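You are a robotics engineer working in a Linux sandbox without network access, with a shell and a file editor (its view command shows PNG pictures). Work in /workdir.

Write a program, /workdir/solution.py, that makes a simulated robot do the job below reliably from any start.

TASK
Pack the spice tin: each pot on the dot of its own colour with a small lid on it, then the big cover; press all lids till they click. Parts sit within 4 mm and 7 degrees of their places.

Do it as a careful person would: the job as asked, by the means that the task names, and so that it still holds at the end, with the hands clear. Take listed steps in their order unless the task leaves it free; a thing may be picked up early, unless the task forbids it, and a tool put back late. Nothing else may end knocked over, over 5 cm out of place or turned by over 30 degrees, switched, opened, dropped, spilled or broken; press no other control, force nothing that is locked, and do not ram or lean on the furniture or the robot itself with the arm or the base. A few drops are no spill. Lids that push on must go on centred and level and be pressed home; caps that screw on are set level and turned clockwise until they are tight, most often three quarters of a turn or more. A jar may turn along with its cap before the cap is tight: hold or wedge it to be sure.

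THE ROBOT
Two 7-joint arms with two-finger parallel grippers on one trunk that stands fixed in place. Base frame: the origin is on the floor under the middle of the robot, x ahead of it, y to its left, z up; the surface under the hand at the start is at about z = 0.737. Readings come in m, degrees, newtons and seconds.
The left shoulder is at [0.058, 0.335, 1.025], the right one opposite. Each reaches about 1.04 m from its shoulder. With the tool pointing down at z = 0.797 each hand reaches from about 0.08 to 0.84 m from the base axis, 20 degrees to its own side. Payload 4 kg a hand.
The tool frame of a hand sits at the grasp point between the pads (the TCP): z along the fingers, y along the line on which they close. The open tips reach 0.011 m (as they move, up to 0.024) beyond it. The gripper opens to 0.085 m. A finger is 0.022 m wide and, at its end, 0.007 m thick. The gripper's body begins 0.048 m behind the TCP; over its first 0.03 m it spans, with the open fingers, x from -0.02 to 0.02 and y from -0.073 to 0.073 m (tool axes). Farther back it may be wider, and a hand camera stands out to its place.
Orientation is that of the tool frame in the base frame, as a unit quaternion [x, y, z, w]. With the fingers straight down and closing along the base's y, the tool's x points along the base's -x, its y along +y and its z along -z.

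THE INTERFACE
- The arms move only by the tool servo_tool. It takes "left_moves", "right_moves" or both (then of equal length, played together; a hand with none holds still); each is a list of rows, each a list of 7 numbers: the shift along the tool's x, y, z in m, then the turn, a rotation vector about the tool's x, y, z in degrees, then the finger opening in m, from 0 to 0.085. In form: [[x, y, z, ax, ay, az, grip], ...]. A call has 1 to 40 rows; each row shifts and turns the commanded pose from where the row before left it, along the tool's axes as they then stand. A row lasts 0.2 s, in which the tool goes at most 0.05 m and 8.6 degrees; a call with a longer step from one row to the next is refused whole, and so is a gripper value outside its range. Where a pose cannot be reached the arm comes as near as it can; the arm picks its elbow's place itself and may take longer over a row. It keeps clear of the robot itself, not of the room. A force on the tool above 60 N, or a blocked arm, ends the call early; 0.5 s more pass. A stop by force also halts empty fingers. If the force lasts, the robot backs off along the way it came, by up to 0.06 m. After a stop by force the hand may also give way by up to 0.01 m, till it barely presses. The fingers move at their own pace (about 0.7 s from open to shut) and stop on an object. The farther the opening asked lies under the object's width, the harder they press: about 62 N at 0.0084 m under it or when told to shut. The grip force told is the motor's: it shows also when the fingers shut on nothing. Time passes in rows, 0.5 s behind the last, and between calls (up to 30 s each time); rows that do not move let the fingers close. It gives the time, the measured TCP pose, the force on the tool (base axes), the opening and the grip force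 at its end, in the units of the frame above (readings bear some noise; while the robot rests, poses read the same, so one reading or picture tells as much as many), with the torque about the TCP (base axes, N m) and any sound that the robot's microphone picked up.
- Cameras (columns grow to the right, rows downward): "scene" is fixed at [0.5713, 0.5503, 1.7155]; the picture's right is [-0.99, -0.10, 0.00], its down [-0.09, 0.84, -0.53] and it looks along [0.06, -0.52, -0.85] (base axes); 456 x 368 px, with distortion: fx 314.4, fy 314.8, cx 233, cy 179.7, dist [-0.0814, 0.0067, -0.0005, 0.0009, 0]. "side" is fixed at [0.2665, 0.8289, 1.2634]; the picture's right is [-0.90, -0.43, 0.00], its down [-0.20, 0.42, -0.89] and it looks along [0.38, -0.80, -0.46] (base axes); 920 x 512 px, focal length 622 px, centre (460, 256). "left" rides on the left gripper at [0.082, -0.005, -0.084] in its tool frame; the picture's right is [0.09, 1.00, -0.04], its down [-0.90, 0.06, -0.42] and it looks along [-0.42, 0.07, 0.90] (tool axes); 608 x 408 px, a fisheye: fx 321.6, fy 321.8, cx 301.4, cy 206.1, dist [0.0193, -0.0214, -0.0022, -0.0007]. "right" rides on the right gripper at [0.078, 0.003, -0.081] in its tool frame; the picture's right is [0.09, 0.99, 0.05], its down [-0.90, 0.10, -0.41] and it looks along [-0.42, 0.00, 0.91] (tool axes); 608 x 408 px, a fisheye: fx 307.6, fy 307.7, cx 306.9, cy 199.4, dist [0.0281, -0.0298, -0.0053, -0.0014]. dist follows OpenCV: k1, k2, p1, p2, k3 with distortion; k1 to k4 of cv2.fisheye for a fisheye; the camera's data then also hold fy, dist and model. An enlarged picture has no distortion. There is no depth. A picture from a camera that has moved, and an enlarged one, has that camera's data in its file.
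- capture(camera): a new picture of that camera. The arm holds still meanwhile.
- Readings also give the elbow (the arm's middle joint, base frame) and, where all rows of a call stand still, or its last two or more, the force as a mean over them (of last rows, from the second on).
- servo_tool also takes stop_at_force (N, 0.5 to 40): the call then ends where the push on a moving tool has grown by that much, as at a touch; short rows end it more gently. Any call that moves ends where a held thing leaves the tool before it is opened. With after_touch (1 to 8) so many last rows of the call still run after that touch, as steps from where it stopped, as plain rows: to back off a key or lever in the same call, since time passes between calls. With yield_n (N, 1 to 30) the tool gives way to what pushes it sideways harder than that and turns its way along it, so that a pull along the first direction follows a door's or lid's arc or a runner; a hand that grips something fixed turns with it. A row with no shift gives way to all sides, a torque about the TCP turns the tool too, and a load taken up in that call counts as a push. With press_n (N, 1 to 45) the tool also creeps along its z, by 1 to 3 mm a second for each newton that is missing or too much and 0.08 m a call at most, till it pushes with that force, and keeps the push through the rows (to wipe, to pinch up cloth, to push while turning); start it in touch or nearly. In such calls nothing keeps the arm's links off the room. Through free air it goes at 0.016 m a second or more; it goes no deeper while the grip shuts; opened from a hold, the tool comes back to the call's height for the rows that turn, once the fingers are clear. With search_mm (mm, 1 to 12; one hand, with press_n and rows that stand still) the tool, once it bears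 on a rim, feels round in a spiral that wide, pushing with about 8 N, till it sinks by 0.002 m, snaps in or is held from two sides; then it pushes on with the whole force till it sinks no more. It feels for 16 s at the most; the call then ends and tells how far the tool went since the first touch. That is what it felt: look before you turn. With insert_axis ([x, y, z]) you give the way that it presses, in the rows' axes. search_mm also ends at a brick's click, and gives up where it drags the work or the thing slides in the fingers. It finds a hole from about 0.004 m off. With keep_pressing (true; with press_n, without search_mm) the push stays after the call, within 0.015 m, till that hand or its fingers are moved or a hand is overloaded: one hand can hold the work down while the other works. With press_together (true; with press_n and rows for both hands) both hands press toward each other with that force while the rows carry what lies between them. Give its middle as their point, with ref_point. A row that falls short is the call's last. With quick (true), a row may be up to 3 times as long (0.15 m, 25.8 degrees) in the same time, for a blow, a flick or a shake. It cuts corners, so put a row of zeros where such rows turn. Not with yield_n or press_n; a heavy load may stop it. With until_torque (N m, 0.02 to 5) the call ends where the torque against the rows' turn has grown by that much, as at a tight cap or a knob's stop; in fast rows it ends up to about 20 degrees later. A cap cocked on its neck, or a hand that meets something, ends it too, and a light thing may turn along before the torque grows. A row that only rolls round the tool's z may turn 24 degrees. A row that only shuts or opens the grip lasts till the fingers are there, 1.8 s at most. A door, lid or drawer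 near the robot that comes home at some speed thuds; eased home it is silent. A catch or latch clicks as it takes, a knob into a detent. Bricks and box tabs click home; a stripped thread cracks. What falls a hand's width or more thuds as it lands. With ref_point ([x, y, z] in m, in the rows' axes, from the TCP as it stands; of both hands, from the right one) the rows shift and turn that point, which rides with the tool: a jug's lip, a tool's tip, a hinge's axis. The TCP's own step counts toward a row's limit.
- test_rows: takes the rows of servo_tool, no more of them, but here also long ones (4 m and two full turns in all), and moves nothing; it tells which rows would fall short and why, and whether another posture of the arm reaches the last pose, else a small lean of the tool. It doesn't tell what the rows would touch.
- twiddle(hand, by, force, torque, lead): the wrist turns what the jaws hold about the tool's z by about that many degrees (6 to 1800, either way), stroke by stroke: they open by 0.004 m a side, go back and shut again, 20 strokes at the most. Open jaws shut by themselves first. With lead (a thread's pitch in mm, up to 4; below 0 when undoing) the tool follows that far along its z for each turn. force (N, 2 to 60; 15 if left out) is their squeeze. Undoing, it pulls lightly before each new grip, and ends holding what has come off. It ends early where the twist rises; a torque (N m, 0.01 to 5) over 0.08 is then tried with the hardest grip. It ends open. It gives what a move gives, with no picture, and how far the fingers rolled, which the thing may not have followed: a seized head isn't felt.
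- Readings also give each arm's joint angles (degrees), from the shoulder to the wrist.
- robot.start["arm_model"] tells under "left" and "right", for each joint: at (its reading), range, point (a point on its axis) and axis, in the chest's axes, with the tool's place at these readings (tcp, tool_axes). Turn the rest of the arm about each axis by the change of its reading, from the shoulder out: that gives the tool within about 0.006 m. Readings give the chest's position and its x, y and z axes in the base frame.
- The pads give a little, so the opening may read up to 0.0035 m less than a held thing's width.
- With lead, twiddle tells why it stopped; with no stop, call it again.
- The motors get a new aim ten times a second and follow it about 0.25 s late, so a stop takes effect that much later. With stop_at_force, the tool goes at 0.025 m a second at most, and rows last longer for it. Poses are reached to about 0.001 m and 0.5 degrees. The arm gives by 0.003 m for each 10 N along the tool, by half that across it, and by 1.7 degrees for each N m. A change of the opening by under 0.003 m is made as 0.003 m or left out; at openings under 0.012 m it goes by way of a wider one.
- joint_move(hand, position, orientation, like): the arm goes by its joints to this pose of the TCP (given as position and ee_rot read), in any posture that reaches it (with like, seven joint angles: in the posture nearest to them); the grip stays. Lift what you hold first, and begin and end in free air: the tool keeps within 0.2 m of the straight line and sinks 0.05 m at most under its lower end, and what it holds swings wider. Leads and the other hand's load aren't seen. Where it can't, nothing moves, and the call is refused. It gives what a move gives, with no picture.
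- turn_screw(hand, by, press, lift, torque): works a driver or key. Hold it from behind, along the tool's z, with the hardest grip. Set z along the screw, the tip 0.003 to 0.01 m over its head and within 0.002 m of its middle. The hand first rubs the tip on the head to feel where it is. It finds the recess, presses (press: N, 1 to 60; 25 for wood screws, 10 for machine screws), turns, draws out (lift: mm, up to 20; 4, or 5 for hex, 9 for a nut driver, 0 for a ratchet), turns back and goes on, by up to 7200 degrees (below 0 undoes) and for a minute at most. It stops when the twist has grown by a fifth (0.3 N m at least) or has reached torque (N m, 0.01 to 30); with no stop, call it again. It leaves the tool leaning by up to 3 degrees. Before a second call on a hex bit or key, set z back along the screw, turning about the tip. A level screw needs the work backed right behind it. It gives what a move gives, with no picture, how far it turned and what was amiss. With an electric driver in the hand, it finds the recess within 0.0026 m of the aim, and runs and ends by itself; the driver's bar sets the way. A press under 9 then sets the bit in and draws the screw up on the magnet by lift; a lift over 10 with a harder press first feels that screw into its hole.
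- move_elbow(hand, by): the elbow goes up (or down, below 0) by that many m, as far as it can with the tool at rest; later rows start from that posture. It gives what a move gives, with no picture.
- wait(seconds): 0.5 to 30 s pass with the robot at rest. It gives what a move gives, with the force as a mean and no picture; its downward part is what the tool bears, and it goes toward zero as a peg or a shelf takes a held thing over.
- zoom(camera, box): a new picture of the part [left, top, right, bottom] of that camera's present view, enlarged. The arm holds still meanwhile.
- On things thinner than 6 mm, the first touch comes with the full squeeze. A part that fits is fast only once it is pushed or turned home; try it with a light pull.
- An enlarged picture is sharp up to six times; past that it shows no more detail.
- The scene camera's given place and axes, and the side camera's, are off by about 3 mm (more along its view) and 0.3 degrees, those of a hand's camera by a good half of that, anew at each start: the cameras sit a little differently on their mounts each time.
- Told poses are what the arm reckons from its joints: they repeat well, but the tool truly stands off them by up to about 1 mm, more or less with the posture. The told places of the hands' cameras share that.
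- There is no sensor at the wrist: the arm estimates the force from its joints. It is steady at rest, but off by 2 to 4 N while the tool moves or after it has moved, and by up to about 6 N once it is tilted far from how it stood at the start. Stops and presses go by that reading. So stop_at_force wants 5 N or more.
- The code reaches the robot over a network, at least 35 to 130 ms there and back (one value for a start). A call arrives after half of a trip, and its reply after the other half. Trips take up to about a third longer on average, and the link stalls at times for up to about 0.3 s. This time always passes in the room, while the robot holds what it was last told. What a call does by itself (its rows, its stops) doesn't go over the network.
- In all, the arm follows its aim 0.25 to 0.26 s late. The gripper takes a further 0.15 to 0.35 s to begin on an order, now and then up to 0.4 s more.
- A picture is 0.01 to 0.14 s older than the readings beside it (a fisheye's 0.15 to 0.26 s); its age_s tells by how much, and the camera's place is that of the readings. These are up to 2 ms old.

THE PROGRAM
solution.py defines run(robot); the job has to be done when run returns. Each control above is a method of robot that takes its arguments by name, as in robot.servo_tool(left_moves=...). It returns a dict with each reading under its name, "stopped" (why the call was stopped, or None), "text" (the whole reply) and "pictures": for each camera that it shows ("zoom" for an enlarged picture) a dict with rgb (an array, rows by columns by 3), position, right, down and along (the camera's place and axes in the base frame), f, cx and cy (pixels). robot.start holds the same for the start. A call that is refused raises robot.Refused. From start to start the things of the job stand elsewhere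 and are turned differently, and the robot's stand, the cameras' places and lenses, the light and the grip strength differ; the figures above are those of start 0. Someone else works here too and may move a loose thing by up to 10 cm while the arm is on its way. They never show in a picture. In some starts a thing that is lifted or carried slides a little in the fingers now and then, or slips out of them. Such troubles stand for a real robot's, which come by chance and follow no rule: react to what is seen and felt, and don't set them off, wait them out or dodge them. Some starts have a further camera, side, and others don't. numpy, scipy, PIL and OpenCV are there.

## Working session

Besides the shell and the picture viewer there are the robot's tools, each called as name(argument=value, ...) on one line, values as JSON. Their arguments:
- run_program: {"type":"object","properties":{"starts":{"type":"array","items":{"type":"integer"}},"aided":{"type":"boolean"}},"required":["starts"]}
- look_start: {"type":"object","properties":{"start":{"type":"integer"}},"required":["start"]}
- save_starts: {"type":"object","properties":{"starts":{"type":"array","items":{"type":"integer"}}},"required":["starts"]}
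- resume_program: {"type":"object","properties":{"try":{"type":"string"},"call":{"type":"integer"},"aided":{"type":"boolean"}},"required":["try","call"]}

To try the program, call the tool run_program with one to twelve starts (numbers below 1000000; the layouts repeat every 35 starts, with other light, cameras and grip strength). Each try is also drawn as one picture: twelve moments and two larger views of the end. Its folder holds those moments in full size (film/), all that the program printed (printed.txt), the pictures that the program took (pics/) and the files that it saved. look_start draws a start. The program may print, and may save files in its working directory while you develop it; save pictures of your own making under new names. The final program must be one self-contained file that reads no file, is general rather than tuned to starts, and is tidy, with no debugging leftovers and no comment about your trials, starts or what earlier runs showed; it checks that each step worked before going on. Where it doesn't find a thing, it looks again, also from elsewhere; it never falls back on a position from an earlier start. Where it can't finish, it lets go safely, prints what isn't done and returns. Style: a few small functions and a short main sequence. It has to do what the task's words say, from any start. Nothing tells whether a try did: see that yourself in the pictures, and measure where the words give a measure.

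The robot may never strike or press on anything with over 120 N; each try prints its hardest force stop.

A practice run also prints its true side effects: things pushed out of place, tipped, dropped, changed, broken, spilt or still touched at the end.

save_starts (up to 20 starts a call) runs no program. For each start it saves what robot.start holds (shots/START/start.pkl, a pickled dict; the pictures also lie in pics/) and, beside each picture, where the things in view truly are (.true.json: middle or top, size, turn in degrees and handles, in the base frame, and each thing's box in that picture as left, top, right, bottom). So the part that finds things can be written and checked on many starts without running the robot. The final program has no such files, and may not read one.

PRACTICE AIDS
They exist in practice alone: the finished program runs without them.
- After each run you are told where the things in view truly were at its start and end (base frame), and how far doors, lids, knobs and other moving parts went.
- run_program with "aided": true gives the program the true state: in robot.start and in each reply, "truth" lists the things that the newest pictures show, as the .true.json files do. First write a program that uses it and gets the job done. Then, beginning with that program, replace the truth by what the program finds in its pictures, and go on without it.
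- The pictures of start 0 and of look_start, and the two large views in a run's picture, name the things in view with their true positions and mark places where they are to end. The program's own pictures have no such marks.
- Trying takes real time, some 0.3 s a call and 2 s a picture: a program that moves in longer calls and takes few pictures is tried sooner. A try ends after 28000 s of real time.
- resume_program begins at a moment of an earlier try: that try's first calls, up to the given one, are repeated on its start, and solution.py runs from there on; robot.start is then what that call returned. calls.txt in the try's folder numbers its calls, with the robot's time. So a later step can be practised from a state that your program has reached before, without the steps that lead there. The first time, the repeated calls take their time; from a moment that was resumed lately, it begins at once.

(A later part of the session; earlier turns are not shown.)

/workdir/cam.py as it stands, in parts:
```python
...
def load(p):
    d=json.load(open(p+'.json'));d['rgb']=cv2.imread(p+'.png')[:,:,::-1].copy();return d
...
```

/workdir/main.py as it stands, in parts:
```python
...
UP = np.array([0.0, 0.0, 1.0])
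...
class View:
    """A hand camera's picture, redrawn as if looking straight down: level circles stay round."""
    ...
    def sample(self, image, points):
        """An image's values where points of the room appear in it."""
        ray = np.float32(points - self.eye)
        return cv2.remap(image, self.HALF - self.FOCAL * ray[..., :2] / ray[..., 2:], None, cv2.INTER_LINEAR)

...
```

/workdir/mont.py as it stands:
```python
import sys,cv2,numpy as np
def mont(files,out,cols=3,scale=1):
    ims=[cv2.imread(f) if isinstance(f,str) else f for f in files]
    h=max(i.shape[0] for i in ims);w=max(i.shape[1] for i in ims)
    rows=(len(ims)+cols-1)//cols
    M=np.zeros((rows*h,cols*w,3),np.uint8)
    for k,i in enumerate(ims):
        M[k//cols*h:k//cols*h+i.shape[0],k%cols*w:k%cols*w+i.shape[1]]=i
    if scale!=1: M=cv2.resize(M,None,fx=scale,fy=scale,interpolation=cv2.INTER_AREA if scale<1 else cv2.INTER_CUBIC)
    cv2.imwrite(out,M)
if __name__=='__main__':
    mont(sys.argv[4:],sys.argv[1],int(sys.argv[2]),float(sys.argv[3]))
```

run_program(starts=[212,213,214,215,216,217,218,219,220,221,222,223])

```text
start 212: the program ran to its end; ended at 506 s after 281 calls; force stops 0; side effects: none; picture: runs/018_start212/film.png
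truly, at the start (base frame, m): spice tin middle [0.713, -0.027, 0.78], turned -100.0 degrees; turmeric pot middle [0.673, 0.168, 0.771], turned -83.0 degrees; chilli pot middle [0.741, 0.312, 0.771], turned 149.0 degrees; coriander pot middle [0.542, 0.284, 0.771], turned 36.0 degrees; mustard pot middle [0.595, 0.137, 0.771], turned -1.0 degrees; salt pot middle [0.765, 0.207, 0.771], turned -162.0 degrees; cumin pot middle [0.652, 0.276, 0.771], turned 106.0 degrees; lentil pot middle [0.621, 0.374, 0.771], turned -80.0 degrees; pot lid middle [0.462, 0.185, 0.758], turned -148.0 degrees; pot lid middle [0.713, 0.383, 0.762], turned 153.0 degrees; pot lid middle [0.626, -0.21, 0.762], turned -30.0 degrees; pot lid middle [0.643, -0.296, 0.762], turned -122.0 degrees; pot lid middle [0.633, -0.416, 0.762], turned -49.0 degrees; pot lid middle [0.698, -0.21, 0.762], turned -19.0 degrees; pot lid middle [0.805, -0.175, 0.762], turned 171.0 degrees; tin cover middle [0.79, -0.345, 0.77], turned 162.0 degrees
truly, at the end (base frame, m): spice tin middle [0.713, -0.027, 0.78], turned -100.0 degrees; turmeric pot middle [0.712, -0.026, 0.771], turned -97.0 degrees; chilli pot middle [0.701, -0.09, 0.771], turned 117.0 degrees; coriander pot middle [0.762, -0.066, 0.771], turned 6.0 degrees; mustard pot middle [0.772, -0.004, 0.771], turned -17.0 degrees; salt pot middle [0.723, 0.037, 0.771], turned -175.0 degrees; cumin pot middle [0.663, 0.014, 0.771], turned 83.0 degrees; lentil pot middle [0.653, -0.048, 0.771], turned -117.0 degrees; pot lid middle [0.712, -0.026, 0.797], turned -161.0 degrees; pot lid middle [0.723, 0.037, 0.797], turned 123.0 degrees; pot lid middle [0.663, 0.014, 0.797], turned 5.0 degrees; pot lid middle [0.701, -0.09, 0.797], turned -84.0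 degrees; pot lid middle [0.772, -0.004, 0.797], turned -15.0 degrees; pot lid middle [0.653, -0.048, 0.797], turned 13.0 degrees; pot lid middle [0.762, -0.066, 0.797], turned 180.0 degrees; tin cover middle [0.713, -0.027, 0.823], turned -172.0 degrees
Trouble: the small lid has moved.
The tin is packed and all lids have clicked.

start 213: the program ran to its end; ended at 459 s after 271 calls; force stops 0; side effects: none; picture: runs/018_start213/film.png
truly, at the start (base frame, m): spice tin middle [0.678, 0.0, 0.768], turned -78.0 degrees; turmeric pot middle [0.729, 0.372, 0.76], turned -1.0 degrees; chilli pot middle [0.719, 0.297, 0.76], turned 67.0 degrees; coriander pot middle [0.568, 0.216, 0.76], turned -105.0 degrees; mustard pot middle [0.833, 0.236, 0.76], turned -141.0 degrees; salt pot middle [0.685, 0.186, 0.76], turned 30.0 degrees; cumin pot middle [0.622, 0.33, 0.76], turned 104.0 degrees; lentil pot middle [0.783, 0.163, 0.76], turned 162.0 degrees; pot lid middle [0.517, 0.316, 0.747], turned 53.0 degrees; pot lid middle [0.866, 0.319, 0.751], turned -126.0 degrees; pot lid middle [0.576, -0.184, 0.751], turned -33.0 degrees; pot lid middle [0.589, -0.284, 0.751], turned -42.0 degrees; pot lid middle [0.423, -0.314, 0.747], turned -157.0 degrees; pot lid middle [0.646, -0.164, 0.751], turned 144.0 degrees; pot lid middle [0.76, -0.154, 0.751], turned -124.0 degrees; tin cover middle [0.737, -0.305, 0.759], turned 127.0 degrees
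truly, at the end (base frame, m): spice tin middle [0.686, -0.004, 0.768], turned -78.0 degrees; turmeric pot middle [0.685, -0.004, 0.76], turned -33.0 degrees; chilli pot middle [0.698, -0.062, 0.76], turned 39.0 degrees; coriander pot middle [0.743, -0.023, 0.76], turned -129.0 degrees; mustard pot middle [0.73, 0.036, 0.76], turned -158.0 degrees; salt pot middle [0.673, 0.055, 0.76], turned 19.0 degrees; cumin pot middle [0.629, 0.015, 0.76], turned 75.0 degrees; lentil pot middle [0.641, -0.044, 0.76], turned 142.0 degrees; pot lid middle [0.685, -0.004, 0.784], turned 28.0 degrees; pot lid middle [0.629, 0.015, 0.784], turned -154.0 degrees; pot lid middle [0.73, 0.036, 0.784], turned -12.0 degrees; pot lid middle [0.641, -0.044, 0.784], turned 14.0 degrees; pot lid middle [0.743, -0.023, 0.784], turned -137.0 degrees; pot lid middle [0.673, 0.055, 0.784], turned 161.0 degrees; pot lid middle [0.698, -0.062, 0.784], turned -84.0 degrees; tin cover middle [0.686, -0.004, 0.809], turned 153.0 degrees
Trouble: the fingers are empty.
The tin is packed and all lids have clicked.

start 214: the program ran to its end; ended at 504 s after 308 calls; force stops 0; side effects: none; picture: runs/018_start214/film.png
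truly, at the start (base frame, m): spice tin middle [0.663, -0.034, 0.767], turned -98.0 degrees; turmeric pot middle [0.662, 0.317, 0.758], turned -92.0 degrees; chilli pot middle [0.515, 0.172, 0.758], turned 111.0 degrees; coriander pot middle [0.626, 0.24, 0.758], turned 84.0 degrees; mustard pot middle [0.71, 0.229, 0.758], turned -2.0 degrees; salt pot middle [0.54, 0.254, 0.758], turned 132.0 degrees; cumin pot middle [0.622, 0.158, 0.758], turned 26.0 degrees; lentil pot middle [0.711, 0.159, 0.758], turned 172.0 degrees; pot lid middle [0.571, 0.364, 0.749], turned -26.0 degrees; pot lid middle [0.733, 0.335, 0.749], turned 32.0 degrees; pot lid middle [0.553, -0.242, 0.749], turned -128.0 degrees; pot lid middle [0.544, -0.325, 0.749], turned 138.0 degrees; pot lid middle [0.561, -0.43, 0.749], turned 113.0 degrees; pot lid middle [0.633, -0.226, 0.749], turned -51.0 degrees; pot lid middle [0.714, -0.217, 0.749], turned 66.0 degrees; tin cover middle [0.68, -0.355, 0.757], turned -37.0 degrees
truly, at the end (base frame, m): spice tin middle [0.662, -0.034, 0.767], turned -98.0 degrees; turmeric pot middle [0.663, -0.033, 0.758], turned -121.0 degrees; chilli pot middle [0.653, -0.097, 0.758], turned 85.0 degrees; coriander pot middle [0.713, -0.073, 0.758], turned 61.0 degrees; mustard pot middle [0.723, -0.01, 0.758], turned -20.0 degrees; salt pot middle [0.672, 0.03, 0.758], turned 115.0 degrees; cumin pot middle [0.613, 0.006, 0.758], turned 12.0 degrees; lentil pot middle [0.603, -0.058, 0.758], turned 153.0 degrees; pot lid middle [0.663, -0.033, 0.784], turned -58.0 degrees; pot lid middle [0.723, -0.01, 0.784], turned 5.0 degrees; pot lid middle [0.672, 0.03, 0.784], turned -90.0 degrees; pot lid middle [0.603, -0.058, 0.784], turned -164.0 degrees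; pot lid middle [0.653, -0.097, 0.784], turned 145.0 degrees; pot lid middle [0.613, 0.006, 0.784], turned 0.0 degrees; pot lid middle [0.713, -0.073, 0.784], turned 117.0 degrees; tin cover middle [0.662, -0.034, 0.81], turned -9.0 degrees
Trouble: the small lid has moved.
The tin is packed and all lids have clicked.

start 215: the program ran to its end; ended at 491 s after 280 calls; force stops 0; side effects: none; picture: runs/018_start215/film.png
truly, at the start (base frame, m): spice tin middle [0.694, 0.001, 0.782], turned 171.0 degrees; turmeric pot middle [0.75, 0.274, 0.773], turned 129.0 degrees; chilli pot middle [0.568, 0.3, 0.773], turned 140.0 degrees; coriander pot middle [0.634, 0.176, 0.773], turned -104.0 degrees; mustard pot middle [0.723, 0.184, 0.773], turned 124.0 degrees; salt pot middle [0.54, 0.225, 0.773], turned -44.0 degrees; cumin pot middle [0.678, 0.397, 0.773], turned -156.0 degrees; lentil pot middle [0.646, 0.281, 0.773], turned 160.0 degrees; pot lid middle [0.596, 0.38, 0.764], turned -33.0 degrees; pot lid middle [0.749, 0.359, 0.764], turned -146.0 degrees; pot lid middle [0.561, -0.222, 0.764], turned -9.0 degrees; pot lid middle [0.562, -0.306, 0.764], turned -140.0 degrees; pot lid middle [0.5, -0.379, 0.76], turned -122.0 degrees; pot lid middle [0.653, -0.2, 0.764], turned -18.0 degrees; pot lid middle [0.75, -0.182, 0.764], turned -173.0 degrees; tin cover middle [0.76, -0.326, 0.772], turned -153.0 degrees
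truly, at the end (base frame, m): spice tin middle [0.694, 0.0, 0.782], turned 171.0 degrees; turmeric pot middle [0.694, 0.0, 0.773], turned 106.0 degrees; chilli pot middle [0.632, 0.01, 0.773], turned 114.0 degrees; coriander pot middle [0.654, -0.048, 0.773], turned -122.0 degrees; mustard pot middle [0.717, -0.059, 0.773], turned 106.0 degrees; salt pot middle [0.757, -0.01, 0.773], turned -69.0 degrees; cumin pot middle [0.734, 0.05, 0.773], turned 175.0 degrees; lentil pot middle [0.672, 0.059, 0.773], turned 141.0 degrees; pot lid middle [0.694, 0.0, 0.799], turned -66.0 degrees; pot lid middle [0.734, 0.05, 0.799], turned -171.0 degrees; pot lid middle [0.672, 0.059, 0.799], turned 29.0 degrees; pot lid middle [0.654, -0.048, 0.799], turned -82.0 degrees; pot lid middle [0.757, -0.01, 0.799], turned -92.0 degrees; pot lid middle [0.632, 0.01, 0.799], turned 28.0 degrees; pot lid middle [0.717, -0.059, 0.799], turned -123.0 degrees; tin cover middle [0.694, 0.0, 0.825], turned -127.0 degrees
Trouble: the fingers are empty.
The tin is packed and all lids have clicked.

start 216: the program ran to its end; ended at 462 s after 289 calls; force stops 0; side effects: none; picture: runs/018_start216/film.png
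truly, at the start (base frame, m): spice tin middle [0.611, 0.093, 0.783], turned 111.0 degrees; turmeric pot middle [0.652, 0.273, 0.773], turned -125.0 degrees; chilli pot middle [0.553, 0.411, 0.773], turned 5.0 degrees; coriander pot middle [0.784, 0.38, 0.773], turned -47.0 degrees; mustard pot middle [0.783, 0.262, 0.773], turned -174.0 degrees; salt pot middle [0.644, 0.491, 0.773], turned -39.0 degrees; cumin pot middle [0.644, 0.385, 0.773], turned 3.0 degrees; lentil pot middle [0.568, 0.256, 0.773], turned -165.0 degrees; pot lid middle [0.489, 0.324, 0.762], turned -87.0 degrees; pot lid middle [0.748, 0.474, 0.763], turned -25.0 degrees; pot lid middle [0.541, -0.15, 0.763], turned 162.0 degrees; pot lid middle [0.585, -0.238, 0.763], turned -97.0 degrees; pot lid middle [0.435, -0.342, 0.76], turned 0.0 degrees; pot lid middle [0.623, -0.104, 0.763], turned 165.0 degrees; pot lid middle [0.732, -0.059, 0.763], turned -108.0 degrees; tin cover middle [0.749, -0.21, 0.772], turned -81.0 degrees
truly, at the end (base frame, m): spice tin middle [0.612, 0.092, 0.783], turned 111.0 degrees; turmeric pot middle [0.611, 0.092, 0.773], turned -142.0 degrees; chilli pot middle [0.588, 0.153, 0.773], turned -23.0 degrees; coriander pot middle [0.546, 0.103, 0.773], turned -76.0 degrees; mustard pot middle [0.57, 0.042, 0.773], turned 161.0 degrees; salt pot middle [0.634, 0.032, 0.773], turned -82.0 degrees; cumin pot middle [0.677, 0.083, 0.773], turned -25.0 degrees; lentil pot middle [0.652, 0.144, 0.773], turned -174.0 degrees; pot lid middle [0.611, 0.092, 0.8], turned -109.0 degrees; pot lid middle [0.652, 0.144, 0.8], turned -53.0 degrees; pot lid middle [0.677, 0.083, 0.8], turned -174.0 degrees; pot lid middle [0.546, 0.103, 0.8], turned -37.0 degrees; pot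 lid middle [0.634, 0.032, 0.8], turned 78.0 degrees; pot lid middle [0.588, 0.153, 0.8], turned -177.0 degrees; pot lid middle [0.57, 0.042, 0.8], turned -108.0 degrees; tin cover middle [0.612, 0.092, 0.827], turned -54.0 degrees
Trouble: the small lid has moved.
Trouble: the fingers are empty.
The tin is packed and all lids have clicked.

start 217: the program ran to its end; ended at 484 s after 293 calls; force stops 0; side effects: none; picture: runs/018_start217/film.png
truly, at the start (base frame, m): spice tin middle [0.673, 0.037, 0.767], turned -92.0 degrees; turmeric pot middle [0.573, 0.207, 0.758], turned 103.0 degrees; chilli pot middle [0.584, 0.315, 0.758], turned -139.0 degrees; coriander pot middle [0.693, 0.191, 0.758], turned -101.0 degrees; mustard pot middle [0.788, 0.232, 0.758], turned -176.0 degrees; salt pot middle [0.674, 0.302, 0.758], turned 139.0 degrees; cumin pot middle [0.758, 0.324, 0.758], turned -9.0 degrees; lentil pot middle [0.661, 0.396, 0.758], turned 37.0 degrees; pot lid middle [0.504, 0.214, 0.745], turned 50.0 degrees; pot lid middle [0.793, 0.422, 0.749], turned 114.0 degrees; pot lid middle [0.578, -0.154, 0.749], turned -167.0 degrees; pot lid middle [0.623, -0.238, 0.749], turned 24.0 degrees; pot lid middle [0.511, -0.306, 0.745], turned 100.0 degrees; pot lid middle [0.675, -0.145, 0.749], turned 179.0 degrees; pot lid middle [0.773, -0.115, 0.749], turned 133.0 degrees; tin cover middle [0.763, -0.263, 0.757], turned 118.0 degrees
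truly, at the end (base frame, m): spice tin middle [0.673, 0.037, 0.767], turned -92.0 degrees; turmeric pot middle [0.673, 0.037, 0.758], turned 90.0 degrees; chilli pot middle [0.671, -0.024, 0.758], turned -168.0 degrees; coriander pot middle [0.725, 0.006, 0.758], turned -114.0 degrees; mustard pot middle [0.726, 0.066, 0.758], turned 170.0 degrees; salt pot middle [0.674, 0.098, 0.758], turned 121.0 degrees; cumin pot middle [0.621, 0.069, 0.758], turned -33.0 degrees; lentil pot middle [0.619, 0.008, 0.758], turned 0.0 degrees; pot lid middle [0.673, 0.037, 0.783], turned 39.0 degrees; pot lid middle [0.674, 0.098, 0.783], turned 98.0 degrees; pot lid middle [0.726, 0.066, 0.783], turned -146.0 degrees; pot lid middle [0.671, -0.024, 0.783], turned 73.0 degrees; pot lid middle [0.619, 0.008, 0.783], turned 156.0 degrees; pot lid middle [0.621, 0.069, 0.783], turned -169.0 degrees; pot lid middle [0.725, 0.006, 0.783], turned -175.0 degrees; tin cover middle [0.673, 0.037, 0.808], turned 143.0 degrees
Trouble: the small lid has moved.
The tin is packed and all lids have clicked.

start 218: the program ran to its end; ended at 504 s after 300 calls; force stops 0; side effects: none; picture: runs/018_start218/film.png
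truly, at the start (base frame, m): spice tin middle [0.691, 0.002, 0.776], turned -94.0 degrees; turmeric pot middle [0.674, 0.298, 0.767], turned -94.0 degrees; chilli pot middle [0.589, 0.192, 0.767], turned 36.0 degrees; coriander pot middle [0.668, 0.371, 0.767], turned -16.0 degrees; mustard pot middle [0.802, 0.215, 0.767], turned -134.0 degrees; salt pot middle [0.58, 0.267, 0.767], turned -121.0 degrees; cumin pot middle [0.718, 0.184, 0.767], turned -30.0 degrees; lentil pot middle [0.778, 0.291, 0.767], turned 144.0 degrees; pot lid middle [0.41, 0.282, 0.753], turned 140.0 degrees; pot lid middle [0.749, 0.398, 0.757], turned 84.0 degrees; pot lid middle [0.531, -0.225, 0.757], turned 160.0 degrees; pot lid middle [0.55, -0.286, 0.757], turned -177.0 degrees; pot lid middle [0.48, -0.381, 0.753], turned 48.0 degrees; pot lid middle [0.594, -0.207, 0.757], turned -130.0 degrees; pot lid middle [0.723, -0.154, 0.757], turned -20.0 degrees; tin cover middle [0.711, -0.305, 0.766], turned -123.0 degrees
truly, at the end (base frame, m): spice tin middle [0.69, 0.001, 0.776], turned -94.0 degrees; turmeric pot middle [0.69, 0.002, 0.767], turned -118.0 degrees; chilli pot middle [0.685, -0.064, 0.767], turned 19.0 degrees; coriander pot middle [0.746, -0.035, 0.767], turned -48.0 degrees; mustard pot middle [0.75, 0.032, 0.767], turned -148.0 degrees; salt pot middle [0.694, 0.069, 0.767], turned -136.0 degrees; cumin pot middle [0.634, 0.038, 0.767], turned -44.0 degrees; lentil pot middle [0.63, -0.028, 0.767], turned 115.0 degrees; pot lid middle [0.69, 0.002, 0.794], turned 120.0 degrees; pot lid middle [0.75, 0.032, 0.794], turned 54.0 degrees; pot lid middle [0.694, 0.069, 0.794], turned -143.0 degrees; pot lid middle [0.63, -0.028, 0.794], turned -122.0 degrees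; pot lid middle [0.746, -0.035, 0.794], turned 120.0 degrees; pot lid middle [0.634, 0.038, 0.794], turned -78.0 degrees; pot lid middle [0.685, -0.064, 0.794], turned 7.0 degrees; tin cover middle [0.69, 0.001, 0.821], turned -97.0 degrees
The tin is packed and all lids have clicked.

start 219: the program ran to its end; ended at 522 s after 297 calls; force stops 0; side effects: none; picture: runs/018_start219/film.png
truly, at the start (base frame, m): spice tin middle [0.7, 0.043, 0.782], turned -177.0 degrees; turmeric pot middle [0.656, -0.246, 0.773], turned -34.0 degrees; chilli pot middle [0.578, -0.345, 0.773], turned 21.0 degrees; coriander pot middle [0.583, -0.226, 0.773], turned 137.0 degrees; mustard pot middle [0.752, -0.223, 0.773], turned 42.0 degrees; salt pot middle [0.657, -0.131, 0.773], turned -78.0 degrees; cumin pot middle [0.744, -0.323, 0.773], turned 97.0 degrees; lentil pot middle [0.659, -0.335, 0.773], turned -34.0 degrees; pot lid middle [0.417, 0.271, 0.76], turned 133.0 degrees; pot lid middle [0.735, -0.148, 0.765], turned -34.0 degrees; pot lid middle [0.583, 0.443, 0.765], turned -105.0 degrees; pot lid middle [0.573, 0.351, 0.765], turned -172.0 degrees; pot lid middle [0.44, -0.243, 0.76], turned 146.0 degrees; pot lid middle [0.671, 0.426, 0.765], turned 111.0 degrees; pot lid middle [0.763, 0.413, 0.765], turned -128.0 degrees; tin cover middle [0.707, 0.281, 0.772], turned -77.0 degrees
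truly, at the end (base frame, m): spice tin middle [0.701, 0.043, 0.782], turned -177.0 degrees; turmeric pot middle [0.701, 0.044, 0.773], turned -12.0 degrees; chilli pot middle [0.642, 0.04, 0.773], turned 54.0 degrees; coriander pot middle [0.674, -0.01, 0.773], turned 154.0 degrees; mustard pot middle [0.734, -0.007, 0.773], turned 60.0 degrees; salt pot middle [0.761, 0.046, 0.773], turned -62.0 degrees; cumin pot middle [0.728, 0.096, 0.773], turned 128.0 degrees; lentil pot middle [0.669, 0.093, 0.773], turned 1.0 degrees; pot lid middle [0.761, 0.046, 0.797], turned 121.0 degrees; pot lid middle [0.728, 0.096, 0.797], turned -18.0 degrees; pot lid middle [0.642, 0.04, 0.797], turned -159.0 degrees; pot lid middle [0.669, 0.093, 0.797], turned 144.0 degrees; pot lid middle [0.701, 0.044, 0.797], turned 163.0 degrees; pot lid middle [0.674, -0.01, 0.797], turned 56.0 degrees; pot lid middle [0.734, -0.007, 0.797], turned -177.0 degrees; tin cover middle [0.701, 0.043, 0.822], turned -97.0 degrees
The tin is packed and all lids have clicked.

start 220: the program ran to its end; ended at 449 s after 262 calls; force stops 0; side effects: none; picture: runs/018_start220/film.png
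truly, at the start (base frame, m): spice tin middle [0.666, 0.01, 0.769], turned -85.0 degrees; turmeric pot middle [0.733, 0.299, 0.759], turned -132.0 degrees; chilli pot middle [0.506, 0.181, 0.759], turned 155.0 degrees; coriander pot middle [0.513, 0.291, 0.759], turned 96.0 degrees; mustard pot middle [0.728, 0.226, 0.759], turned -40.0 degrees; salt pot middle [0.647, 0.197, 0.759], turned -1.0 degrees; cumin pot middle [0.594, 0.406, 0.759], turned 62.0 degrees; lentil pot middle [0.605, 0.3, 0.759], turned -85.0 degrees; pot lid middle [0.488, 0.412, 0.749], turned -80.0 degrees; pot lid middle [0.726, 0.415, 0.749], turned 131.0 degrees; pot lid middle [0.576, -0.172, 0.749], turned -165.0 degrees; pot lid middle [0.583, -0.269, 0.749], turned -46.0 degrees; pot lid middle [0.467, -0.246, 0.746], turned 82.0 degrees; pot lid middle [0.66, -0.183, 0.749], turned 59.0 degrees; pot lid middle [0.757, -0.165, 0.749], turned -95.0 degrees; tin cover middle [0.74, -0.317, 0.758], turned 109.0 degrees
truly, at the end (base frame, m): spice tin middle [0.665, 0.011, 0.769], turned -85.0 degrees; turmeric pot middle [0.665, 0.011, 0.759], turned -157.0 degrees; chilli pot middle [0.672, -0.056, 0.759], turned 131.0 degrees; coriander pot middle [0.726, -0.017, 0.759], turned 74.0 degrees; mustard pot middle [0.721, 0.05, 0.759], turned -54.0 degrees; salt pot middle [0.659, 0.078, 0.759], turned -11.0 degrees; cumin pot middle [0.605, 0.039, 0.759], turned 26.0 degrees; lentil pot middle [0.611, -0.027, 0.759], turned -114.0 degrees; pot lid middle [0.665, 0.011, 0.787], turned -119.0 degrees; pot lid middle [0.726, -0.017, 0.787], turned 96.0 degrees; pot lid middle [0.659, 0.078, 0.787], turned -144.0 degrees; pot lid middle [0.611, -0.027, 0.787], turned -19.0 degrees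; pot lid middle [0.721, 0.05, 0.787], turned 121.0 degrees; pot lid middle [0.605, 0.039, 0.787], turned 110.0 degrees; pot lid middle [0.672, -0.056, 0.787], turned -80.0 degrees; tin cover middle [0.665, 0.011, 0.815], turned 137.0 degrees
The tin is packed and all lids have clicked.

start 221: the program ran to its end; ended at 477 s after 291 calls; force stops 0; side effects: none; picture: runs/018_start221/film.png
truly, at the start (base frame, m): spice tin middle [0.602, -0.061, 0.78], turned 76.0 degrees; turmeric pot middle [0.521, 0.165, 0.77], turned 167.0 degrees; chilli pot middle [0.758, 0.241, 0.77], turned 10.0 degrees; coriander pot middle [0.665, 0.329, 0.77], turned 5.0 degrees; mustard pot middle [0.741, 0.15, 0.77], turned -49.0 degrees; salt pot middle [0.532, 0.251, 0.77], turned 90.0 degrees; cumin pot middle [0.623, 0.123, 0.77], turned -84.0 degrees; lentil pot middle [0.654, 0.218, 0.77], turned -5.0 degrees; pot lid middle [0.54, 0.328, 0.761], turned 4.0 degrees; pot lid middle [0.767, 0.315, 0.761], turned 116.0 degrees; pot lid middle [0.505, -0.263, 0.761], turned 143.0 degrees; pot lid middle [0.502, -0.351, 0.761], turned 173.0 degrees; pot lid middle [0.528, -0.445, 0.761], turned -119.0 degrees; pot lid middle [0.585, -0.258, 0.761], turned -52.0 degrees; pot lid middle [0.704, -0.198, 0.761], turned 160.0 degrees; tin cover middle [0.69, -0.368, 0.769], turned 17.0 degrees
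truly, at the end (base frame, m): spice tin middle [0.602, -0.061, 0.78], turned 76.0 degrees; turmeric pot middle [0.601, -0.062, 0.77], turned 152.0 degrees; chilli pot middle [0.617, 0.001, 0.77], turned -12.0 degrees; coriander pot middle [0.555, -0.017, 0.77], turned -30.0 degrees; mustard pot middle [0.54, -0.078, 0.77], turned -75.0 degrees; salt pot middle [0.587, -0.124, 0.77], turned 59.0 degrees; cumin pot middle [0.647, -0.106, 0.77], turned -101.0 degrees; lentil pot middle [0.663, -0.043, 0.77], turned -25.0 degrees; pot lid middle [0.601, -0.062, 0.796], turned -27.0 degrees; pot lid middle [0.663, -0.043, 0.796], turned 86.0 degrees; pot lid middle [0.617, 0.001, 0.796], turned -164.0 degrees; pot lid middle [0.54, -0.078, 0.796], turned -133.0 degrees; pot lid middle [0.647, -0.106, 0.796], turned -84.0 degrees; pot lid middle [0.555, -0.017, 0.796], turned 1.0 degrees; pot lid middle [0.587, -0.124, 0.796], turned -161.0 degrees; tin cover middle [0.602, -0.061, 0.823], turned 47.0 degrees
The tin is packed and all lids have clicked.

start 222: the program ran to its end; ended at 532 s after 308 calls; force stops 0; side effects: none; picture: runs/018_start222/film.png
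truly, at the start (base frame, m): spice tin middle [0.7, -0.067, 0.772], turned -22.0 degrees; turmeric pot middle [0.671, 0.258, 0.763], turned -4.0 degrees; chilli pot middle [0.739, 0.115, 0.763], turned -80.0 degrees; coriander pot middle [0.722, 0.327, 0.763], turned -56.0 degrees; mustard pot middle [0.783, 0.207, 0.763], turned -18.0 degrees; salt pot middle [0.583, 0.264, 0.763], turned -140.0 degrees; cumin pot middle [0.643, 0.147, 0.763], turned -96.0 degrees; lentil pot middle [0.553, 0.169, 0.763], turned 174.0 degrees; pot lid middle [0.387, 0.203, 0.751], turned -18.0 degrees; pot lid middle [0.829, 0.287, 0.755], turned -131.0 degrees; pot lid middle [0.496, -0.267, 0.755], turned 1.0 degrees; pot lid middle [0.515, -0.366, 0.755], turned 101.0 degrees; pot lid middle [0.388, -0.367, 0.751], turned 54.0 degrees; pot lid middle [0.612, -0.265, 0.755], turned -51.0 degrees; pot lid middle [0.711, -0.213, 0.755], turned 117.0 degrees; tin cover middle [0.678, -0.403, 0.762], turned 37.0 degrees
truly, at the end (base frame, m): spice tin middle [0.701, -0.068, 0.772], turned -22.0 degrees; turmeric pot middle [0.701, -0.068, 0.763], turned -29.0 degrees; chilli pot middle [0.757, -0.091, 0.763], turned -94.0 degrees; coriander pot middle [0.749, -0.03, 0.763], turned -83.0 degrees; mustard pot middle [0.692, -0.007, 0.763], turned -37.0 degrees; salt pot middle [0.644, -0.045, 0.763], turned -165.0 degrees; cumin pot middle [0.652, -0.106, 0.763], turned -116.0 degrees; lentil pot middle [0.709, -0.129, 0.763], turned 146.0 degrees; pot lid middle [0.701, -0.068, 0.788], turned -28.0 degrees; pot lid middle [0.749, -0.03, 0.788], turned -155.0 degrees; pot lid middle [0.757, -0.091, 0.788], turned 36.0 degrees; pot lid middle [0.652, -0.106, 0.788], turned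 158.0 degrees; pot lid middle [0.692, -0.007, 0.788], turned 124.0 degrees; pot lid middle [0.644, -0.045, 0.788], turned 2.0 degrees; pot lid middle [0.709, -0.129, 0.788], turned 84.0 degrees; tin cover middle [0.701, -0.068, 0.814], turned 66.0 degrees
Trouble: the small lid has moved.
The tin is packed and all lids have clicked.

start 223: the program ran to its end; ended at 486 s after 293 calls; force stops 0; side effects: none; picture: runs/018_start223/film.png
truly, at the start (base frame, m): spice tin middle [0.721, 0.036, 0.767], turned -81.0 degrees; turmeric pot middle [0.569, 0.332, 0.759], turned 87.0 degrees; chilli pot middle [0.697, 0.389, 0.759], turned 46.0 degrees; coriander pot middle [0.572, 0.248, 0.759], turned 6.0 degrees; mustard pot middle [0.633, 0.322, 0.759], turned -48.0 degrees; salt pot middle [0.771, 0.302, 0.759], turned 135.0 degrees; cumin pot middle [0.668, 0.192, 0.759], turned 140.0 degrees; lentil pot middle [0.738, 0.242, 0.759], turned -72.0 degrees; pot lid middle [0.451, 0.278, 0.747], turned -31.0 degrees; pot lid middle [0.779, 0.381, 0.751], turned -172.0 degrees; pot lid middle [0.586, -0.142, 0.751], turned 80.0 degrees; pot lid middle [0.585, -0.213, 0.751], turned -40.0 degrees; pot lid middle [0.587, -0.346, 0.751], turned 78.0 degrees; pot lid middle [0.701, -0.134, 0.751], turned 61.0 degrees; pot lid middle [0.771, -0.154, 0.751], turned 45.0 degrees; tin cover middle [0.733, -0.285, 0.758], turned -118.0 degrees
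truly, at the end (base frame, m): spice tin middle [0.724, 0.035, 0.767], turned -81.0 degrees; turmeric pot middle [0.723, 0.035, 0.759], turned 63.0 degrees; chilli pot middle [0.733, -0.024, 0.759], turned 13.0 degrees; coriander pot middle [0.778, 0.014, 0.759], turned -8.0 degrees; mustard pot middle [0.768, 0.072, 0.759], turned -66.0 degrees; salt pot middle [0.713, 0.093, 0.759], turned 117.0 degrees; cumin pot middle [0.668, 0.055, 0.759], turned 129.0 degrees; lentil pot middle [0.678, -0.003, 0.759], turned -92.0 degrees; pot lid middle [0.723, 0.035, 0.782], turned -48.0 degrees; pot lid middle [0.768, 0.072, 0.782], turned 164.0 degrees; pot lid middle [0.778, 0.014, 0.782], turned 98.0 degrees; pot lid middle [0.713, 0.093, 0.782], turned 0.0 degrees; pot lid middle [0.733, -0.024, 0.782], turned 126.0 degrees; pot lid middle [0.668, 0.055, 0.782], turned 115.0 degrees; pot lid middle [0.678, -0.003, 0.782], turned 97.0 degrees; tin cover middle [0.724, 0.035, 0.807], turned -93.0 degrees
The tin is packed and all lids have clicked.
```

```bash
cd /workdir && export OMP_NUM_THREADS=1 && cat > chk.py <<'E'
import sys,json,glob,numpy as np
# start | tin x y z yaw | turmeric chilli coriander mustard salt cumin lentil (x y) | pot z, lid z | cover x y z   (mm)
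for line in sys.stdin:
    v=list(map(float,line.split()))
    if not v: continue
    n=int(v[0]);T=json.load(open(glob.glob(f'shots/{n%35}/pics/*scene*.true.json')[0]));T=T if isinstance(T,list) else T['things']
    s=[t for t in T if t['name']=='spice tin'][0]['size'][0]/.198
    c=np.array(v[1:3]);P=np.reshape(v[5:19],(7,2))
    off=[np.linalg.norm(p-c-(k>0)*63.5*s*np.array([np.cos(a),np.sin(a)])) for k,p in enumerate(P) for a in [np.radians(v[4]+60*(k-1))]]
    print(n,'s=%.3f worst pot %.1f mm, lid %.1f, cover off %.1f up %.1f'%(s,max(off),(v[20]-v[19])/s,np.linalg.norm(v[21:23]-c),(v[23]-v[3])/s))
E
python chk.py <<'E'
212 713 -27 780 -100 712 -26 701 -90 762 -66 772 -4 723 37 663 14 653 -48 771 797 713 -27 823
213 686 -4 768 -78 685 -4 698 -62 743 -23 730 36 673 55 629 15 641 -44 760 784 686 -4 809
214 662 -34 767 -98 663 -33 653 -97 713 -73 723 -10 672 30 613 6 603 -58 758 784 662 -34 810
215 694 0 782 171 694 0 632 10 654 -48 717 -59 757 -10 734 50 672 59 773 799 694 0 825
216 612 92 783 111 611 92 588 153 546 103 570 42 634 32 677 83 652 144 773 800 612 92 827
217 673 37 767 -92 673 37 671 -24 725 6 726 66 674 98 621 69 619 8 758 783 673 37 808
218 690 1 776 -94 690 2 685 -64 746 -35 750 32 694 69 634 38 630 -28 767 794 690 1 821
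219 701 43 782 -177 701 44 642 40 674 -10 734 -7 761 46 728 96 669 93 773 797 701 43 822
220 665 11 769 -85 665 11 672 -56 726 -17 721 50 659 78 605 39 611 -27 759 787 665 11 815
221 602 -61 780 76 601 -62 617 1 555 -17 540 -78 587 -124 647 -106 663 -43 770 796 602 -61 823
222 701 -68 772 -22 701 -68 757 -91 749 -30 692 -7 644 -45 652 -106 709 -129 763 788 701 -68 814
223 724 35 767 -81 723 35 733 -24 778 14 768 72 713 93 668 55 678 -3 759 782 724 35 807
E
cat > pairs.py <<'E'
import sys,glob,json,os,cv2,numpy as np
from main import *
from mont import mont
def top(f,c):
    j=json.load(open(f));j['rgb']=cv2.imread(f[:-5]+'.png')[:,:,::-1];v=View(j)
    y,x=np.mgrid[-.11:.11:220j,-.11:.11:220j]
    return np.uint8(v.sample(v.rgb,c+np.dstack([-y,-x,0*x])).clip(0,255))[:,:,::-1].copy()
ims=[]
for a in sys.argv[2:]:
    n,x,y,z=map(int,a.split(','))
    F=[f for f in sorted(glob.glob(f'runs/{sys.argv[1]}_start{n}/pics/*.json')) if not os.path.basename(f).startswith('000')]
    c=np.array([x,y,z])/1000
    im=np.hstack([top(F[9],c-.03*UP),top(F[-1],c+.005*UP)]);cv2.putText(im,str(n),(2,14),0,.5,(0,255,255),2);ims.append(im)
mont(ims,'v/pairs.png',3)
E
python pairs.py 018 212,713,-27,780 213,682,-2,768 214,662,-34,767 215,694,0,782 216,612,92,783 217,673,37,767 218,690,1,776 219,701,43,782 220,665,11,769 221,602,-61,780 222,701,-68,772 223,724,35,767
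```

```text
212 s=1.015 worst pot 2.5 mm, lid 25.6, cover off 0.0 up 42.4
213 s=0.944 worst pot 1.0 mm, lid 25.4, cover off 0.0 up 43.4
214 s=1.020 worst pot 2.1 mm, lid 25.5, cover off 0.0 up 42.1
215 s=1.000 worst pot 1.3 mm, lid 26.0, cover off 0.0 up 43.0
216 s=1.040 worst pot 2.4 mm, lid 26.0, cover off 0.0 up 42.3
217 s=0.970 worst pot 1.6 mm, lid 25.8, cover off 0.0 up 42.3
218 s=1.061 worst pot 2.2 mm, lid 25.5, cover off 0.0 up 42.4
219 s=0.955 worst pot 1.5 mm, lid 25.1, cover off 0.0 up 41.9
220 s=1.066 worst pot 1.6 mm, lid 26.3, cover off 0.0 up 43.2
221 s=1.020 worst pot 1.6 mm, lid 25.5, cover off 0.0 up 42.1
222 s=0.975 worst pot 1.4 mm, lid 25.6, cover off 0.0 up 43.1
223 s=0.929 worst pot 1.9 mm, lid 24.8, cover off 0.0 up 43.0
```

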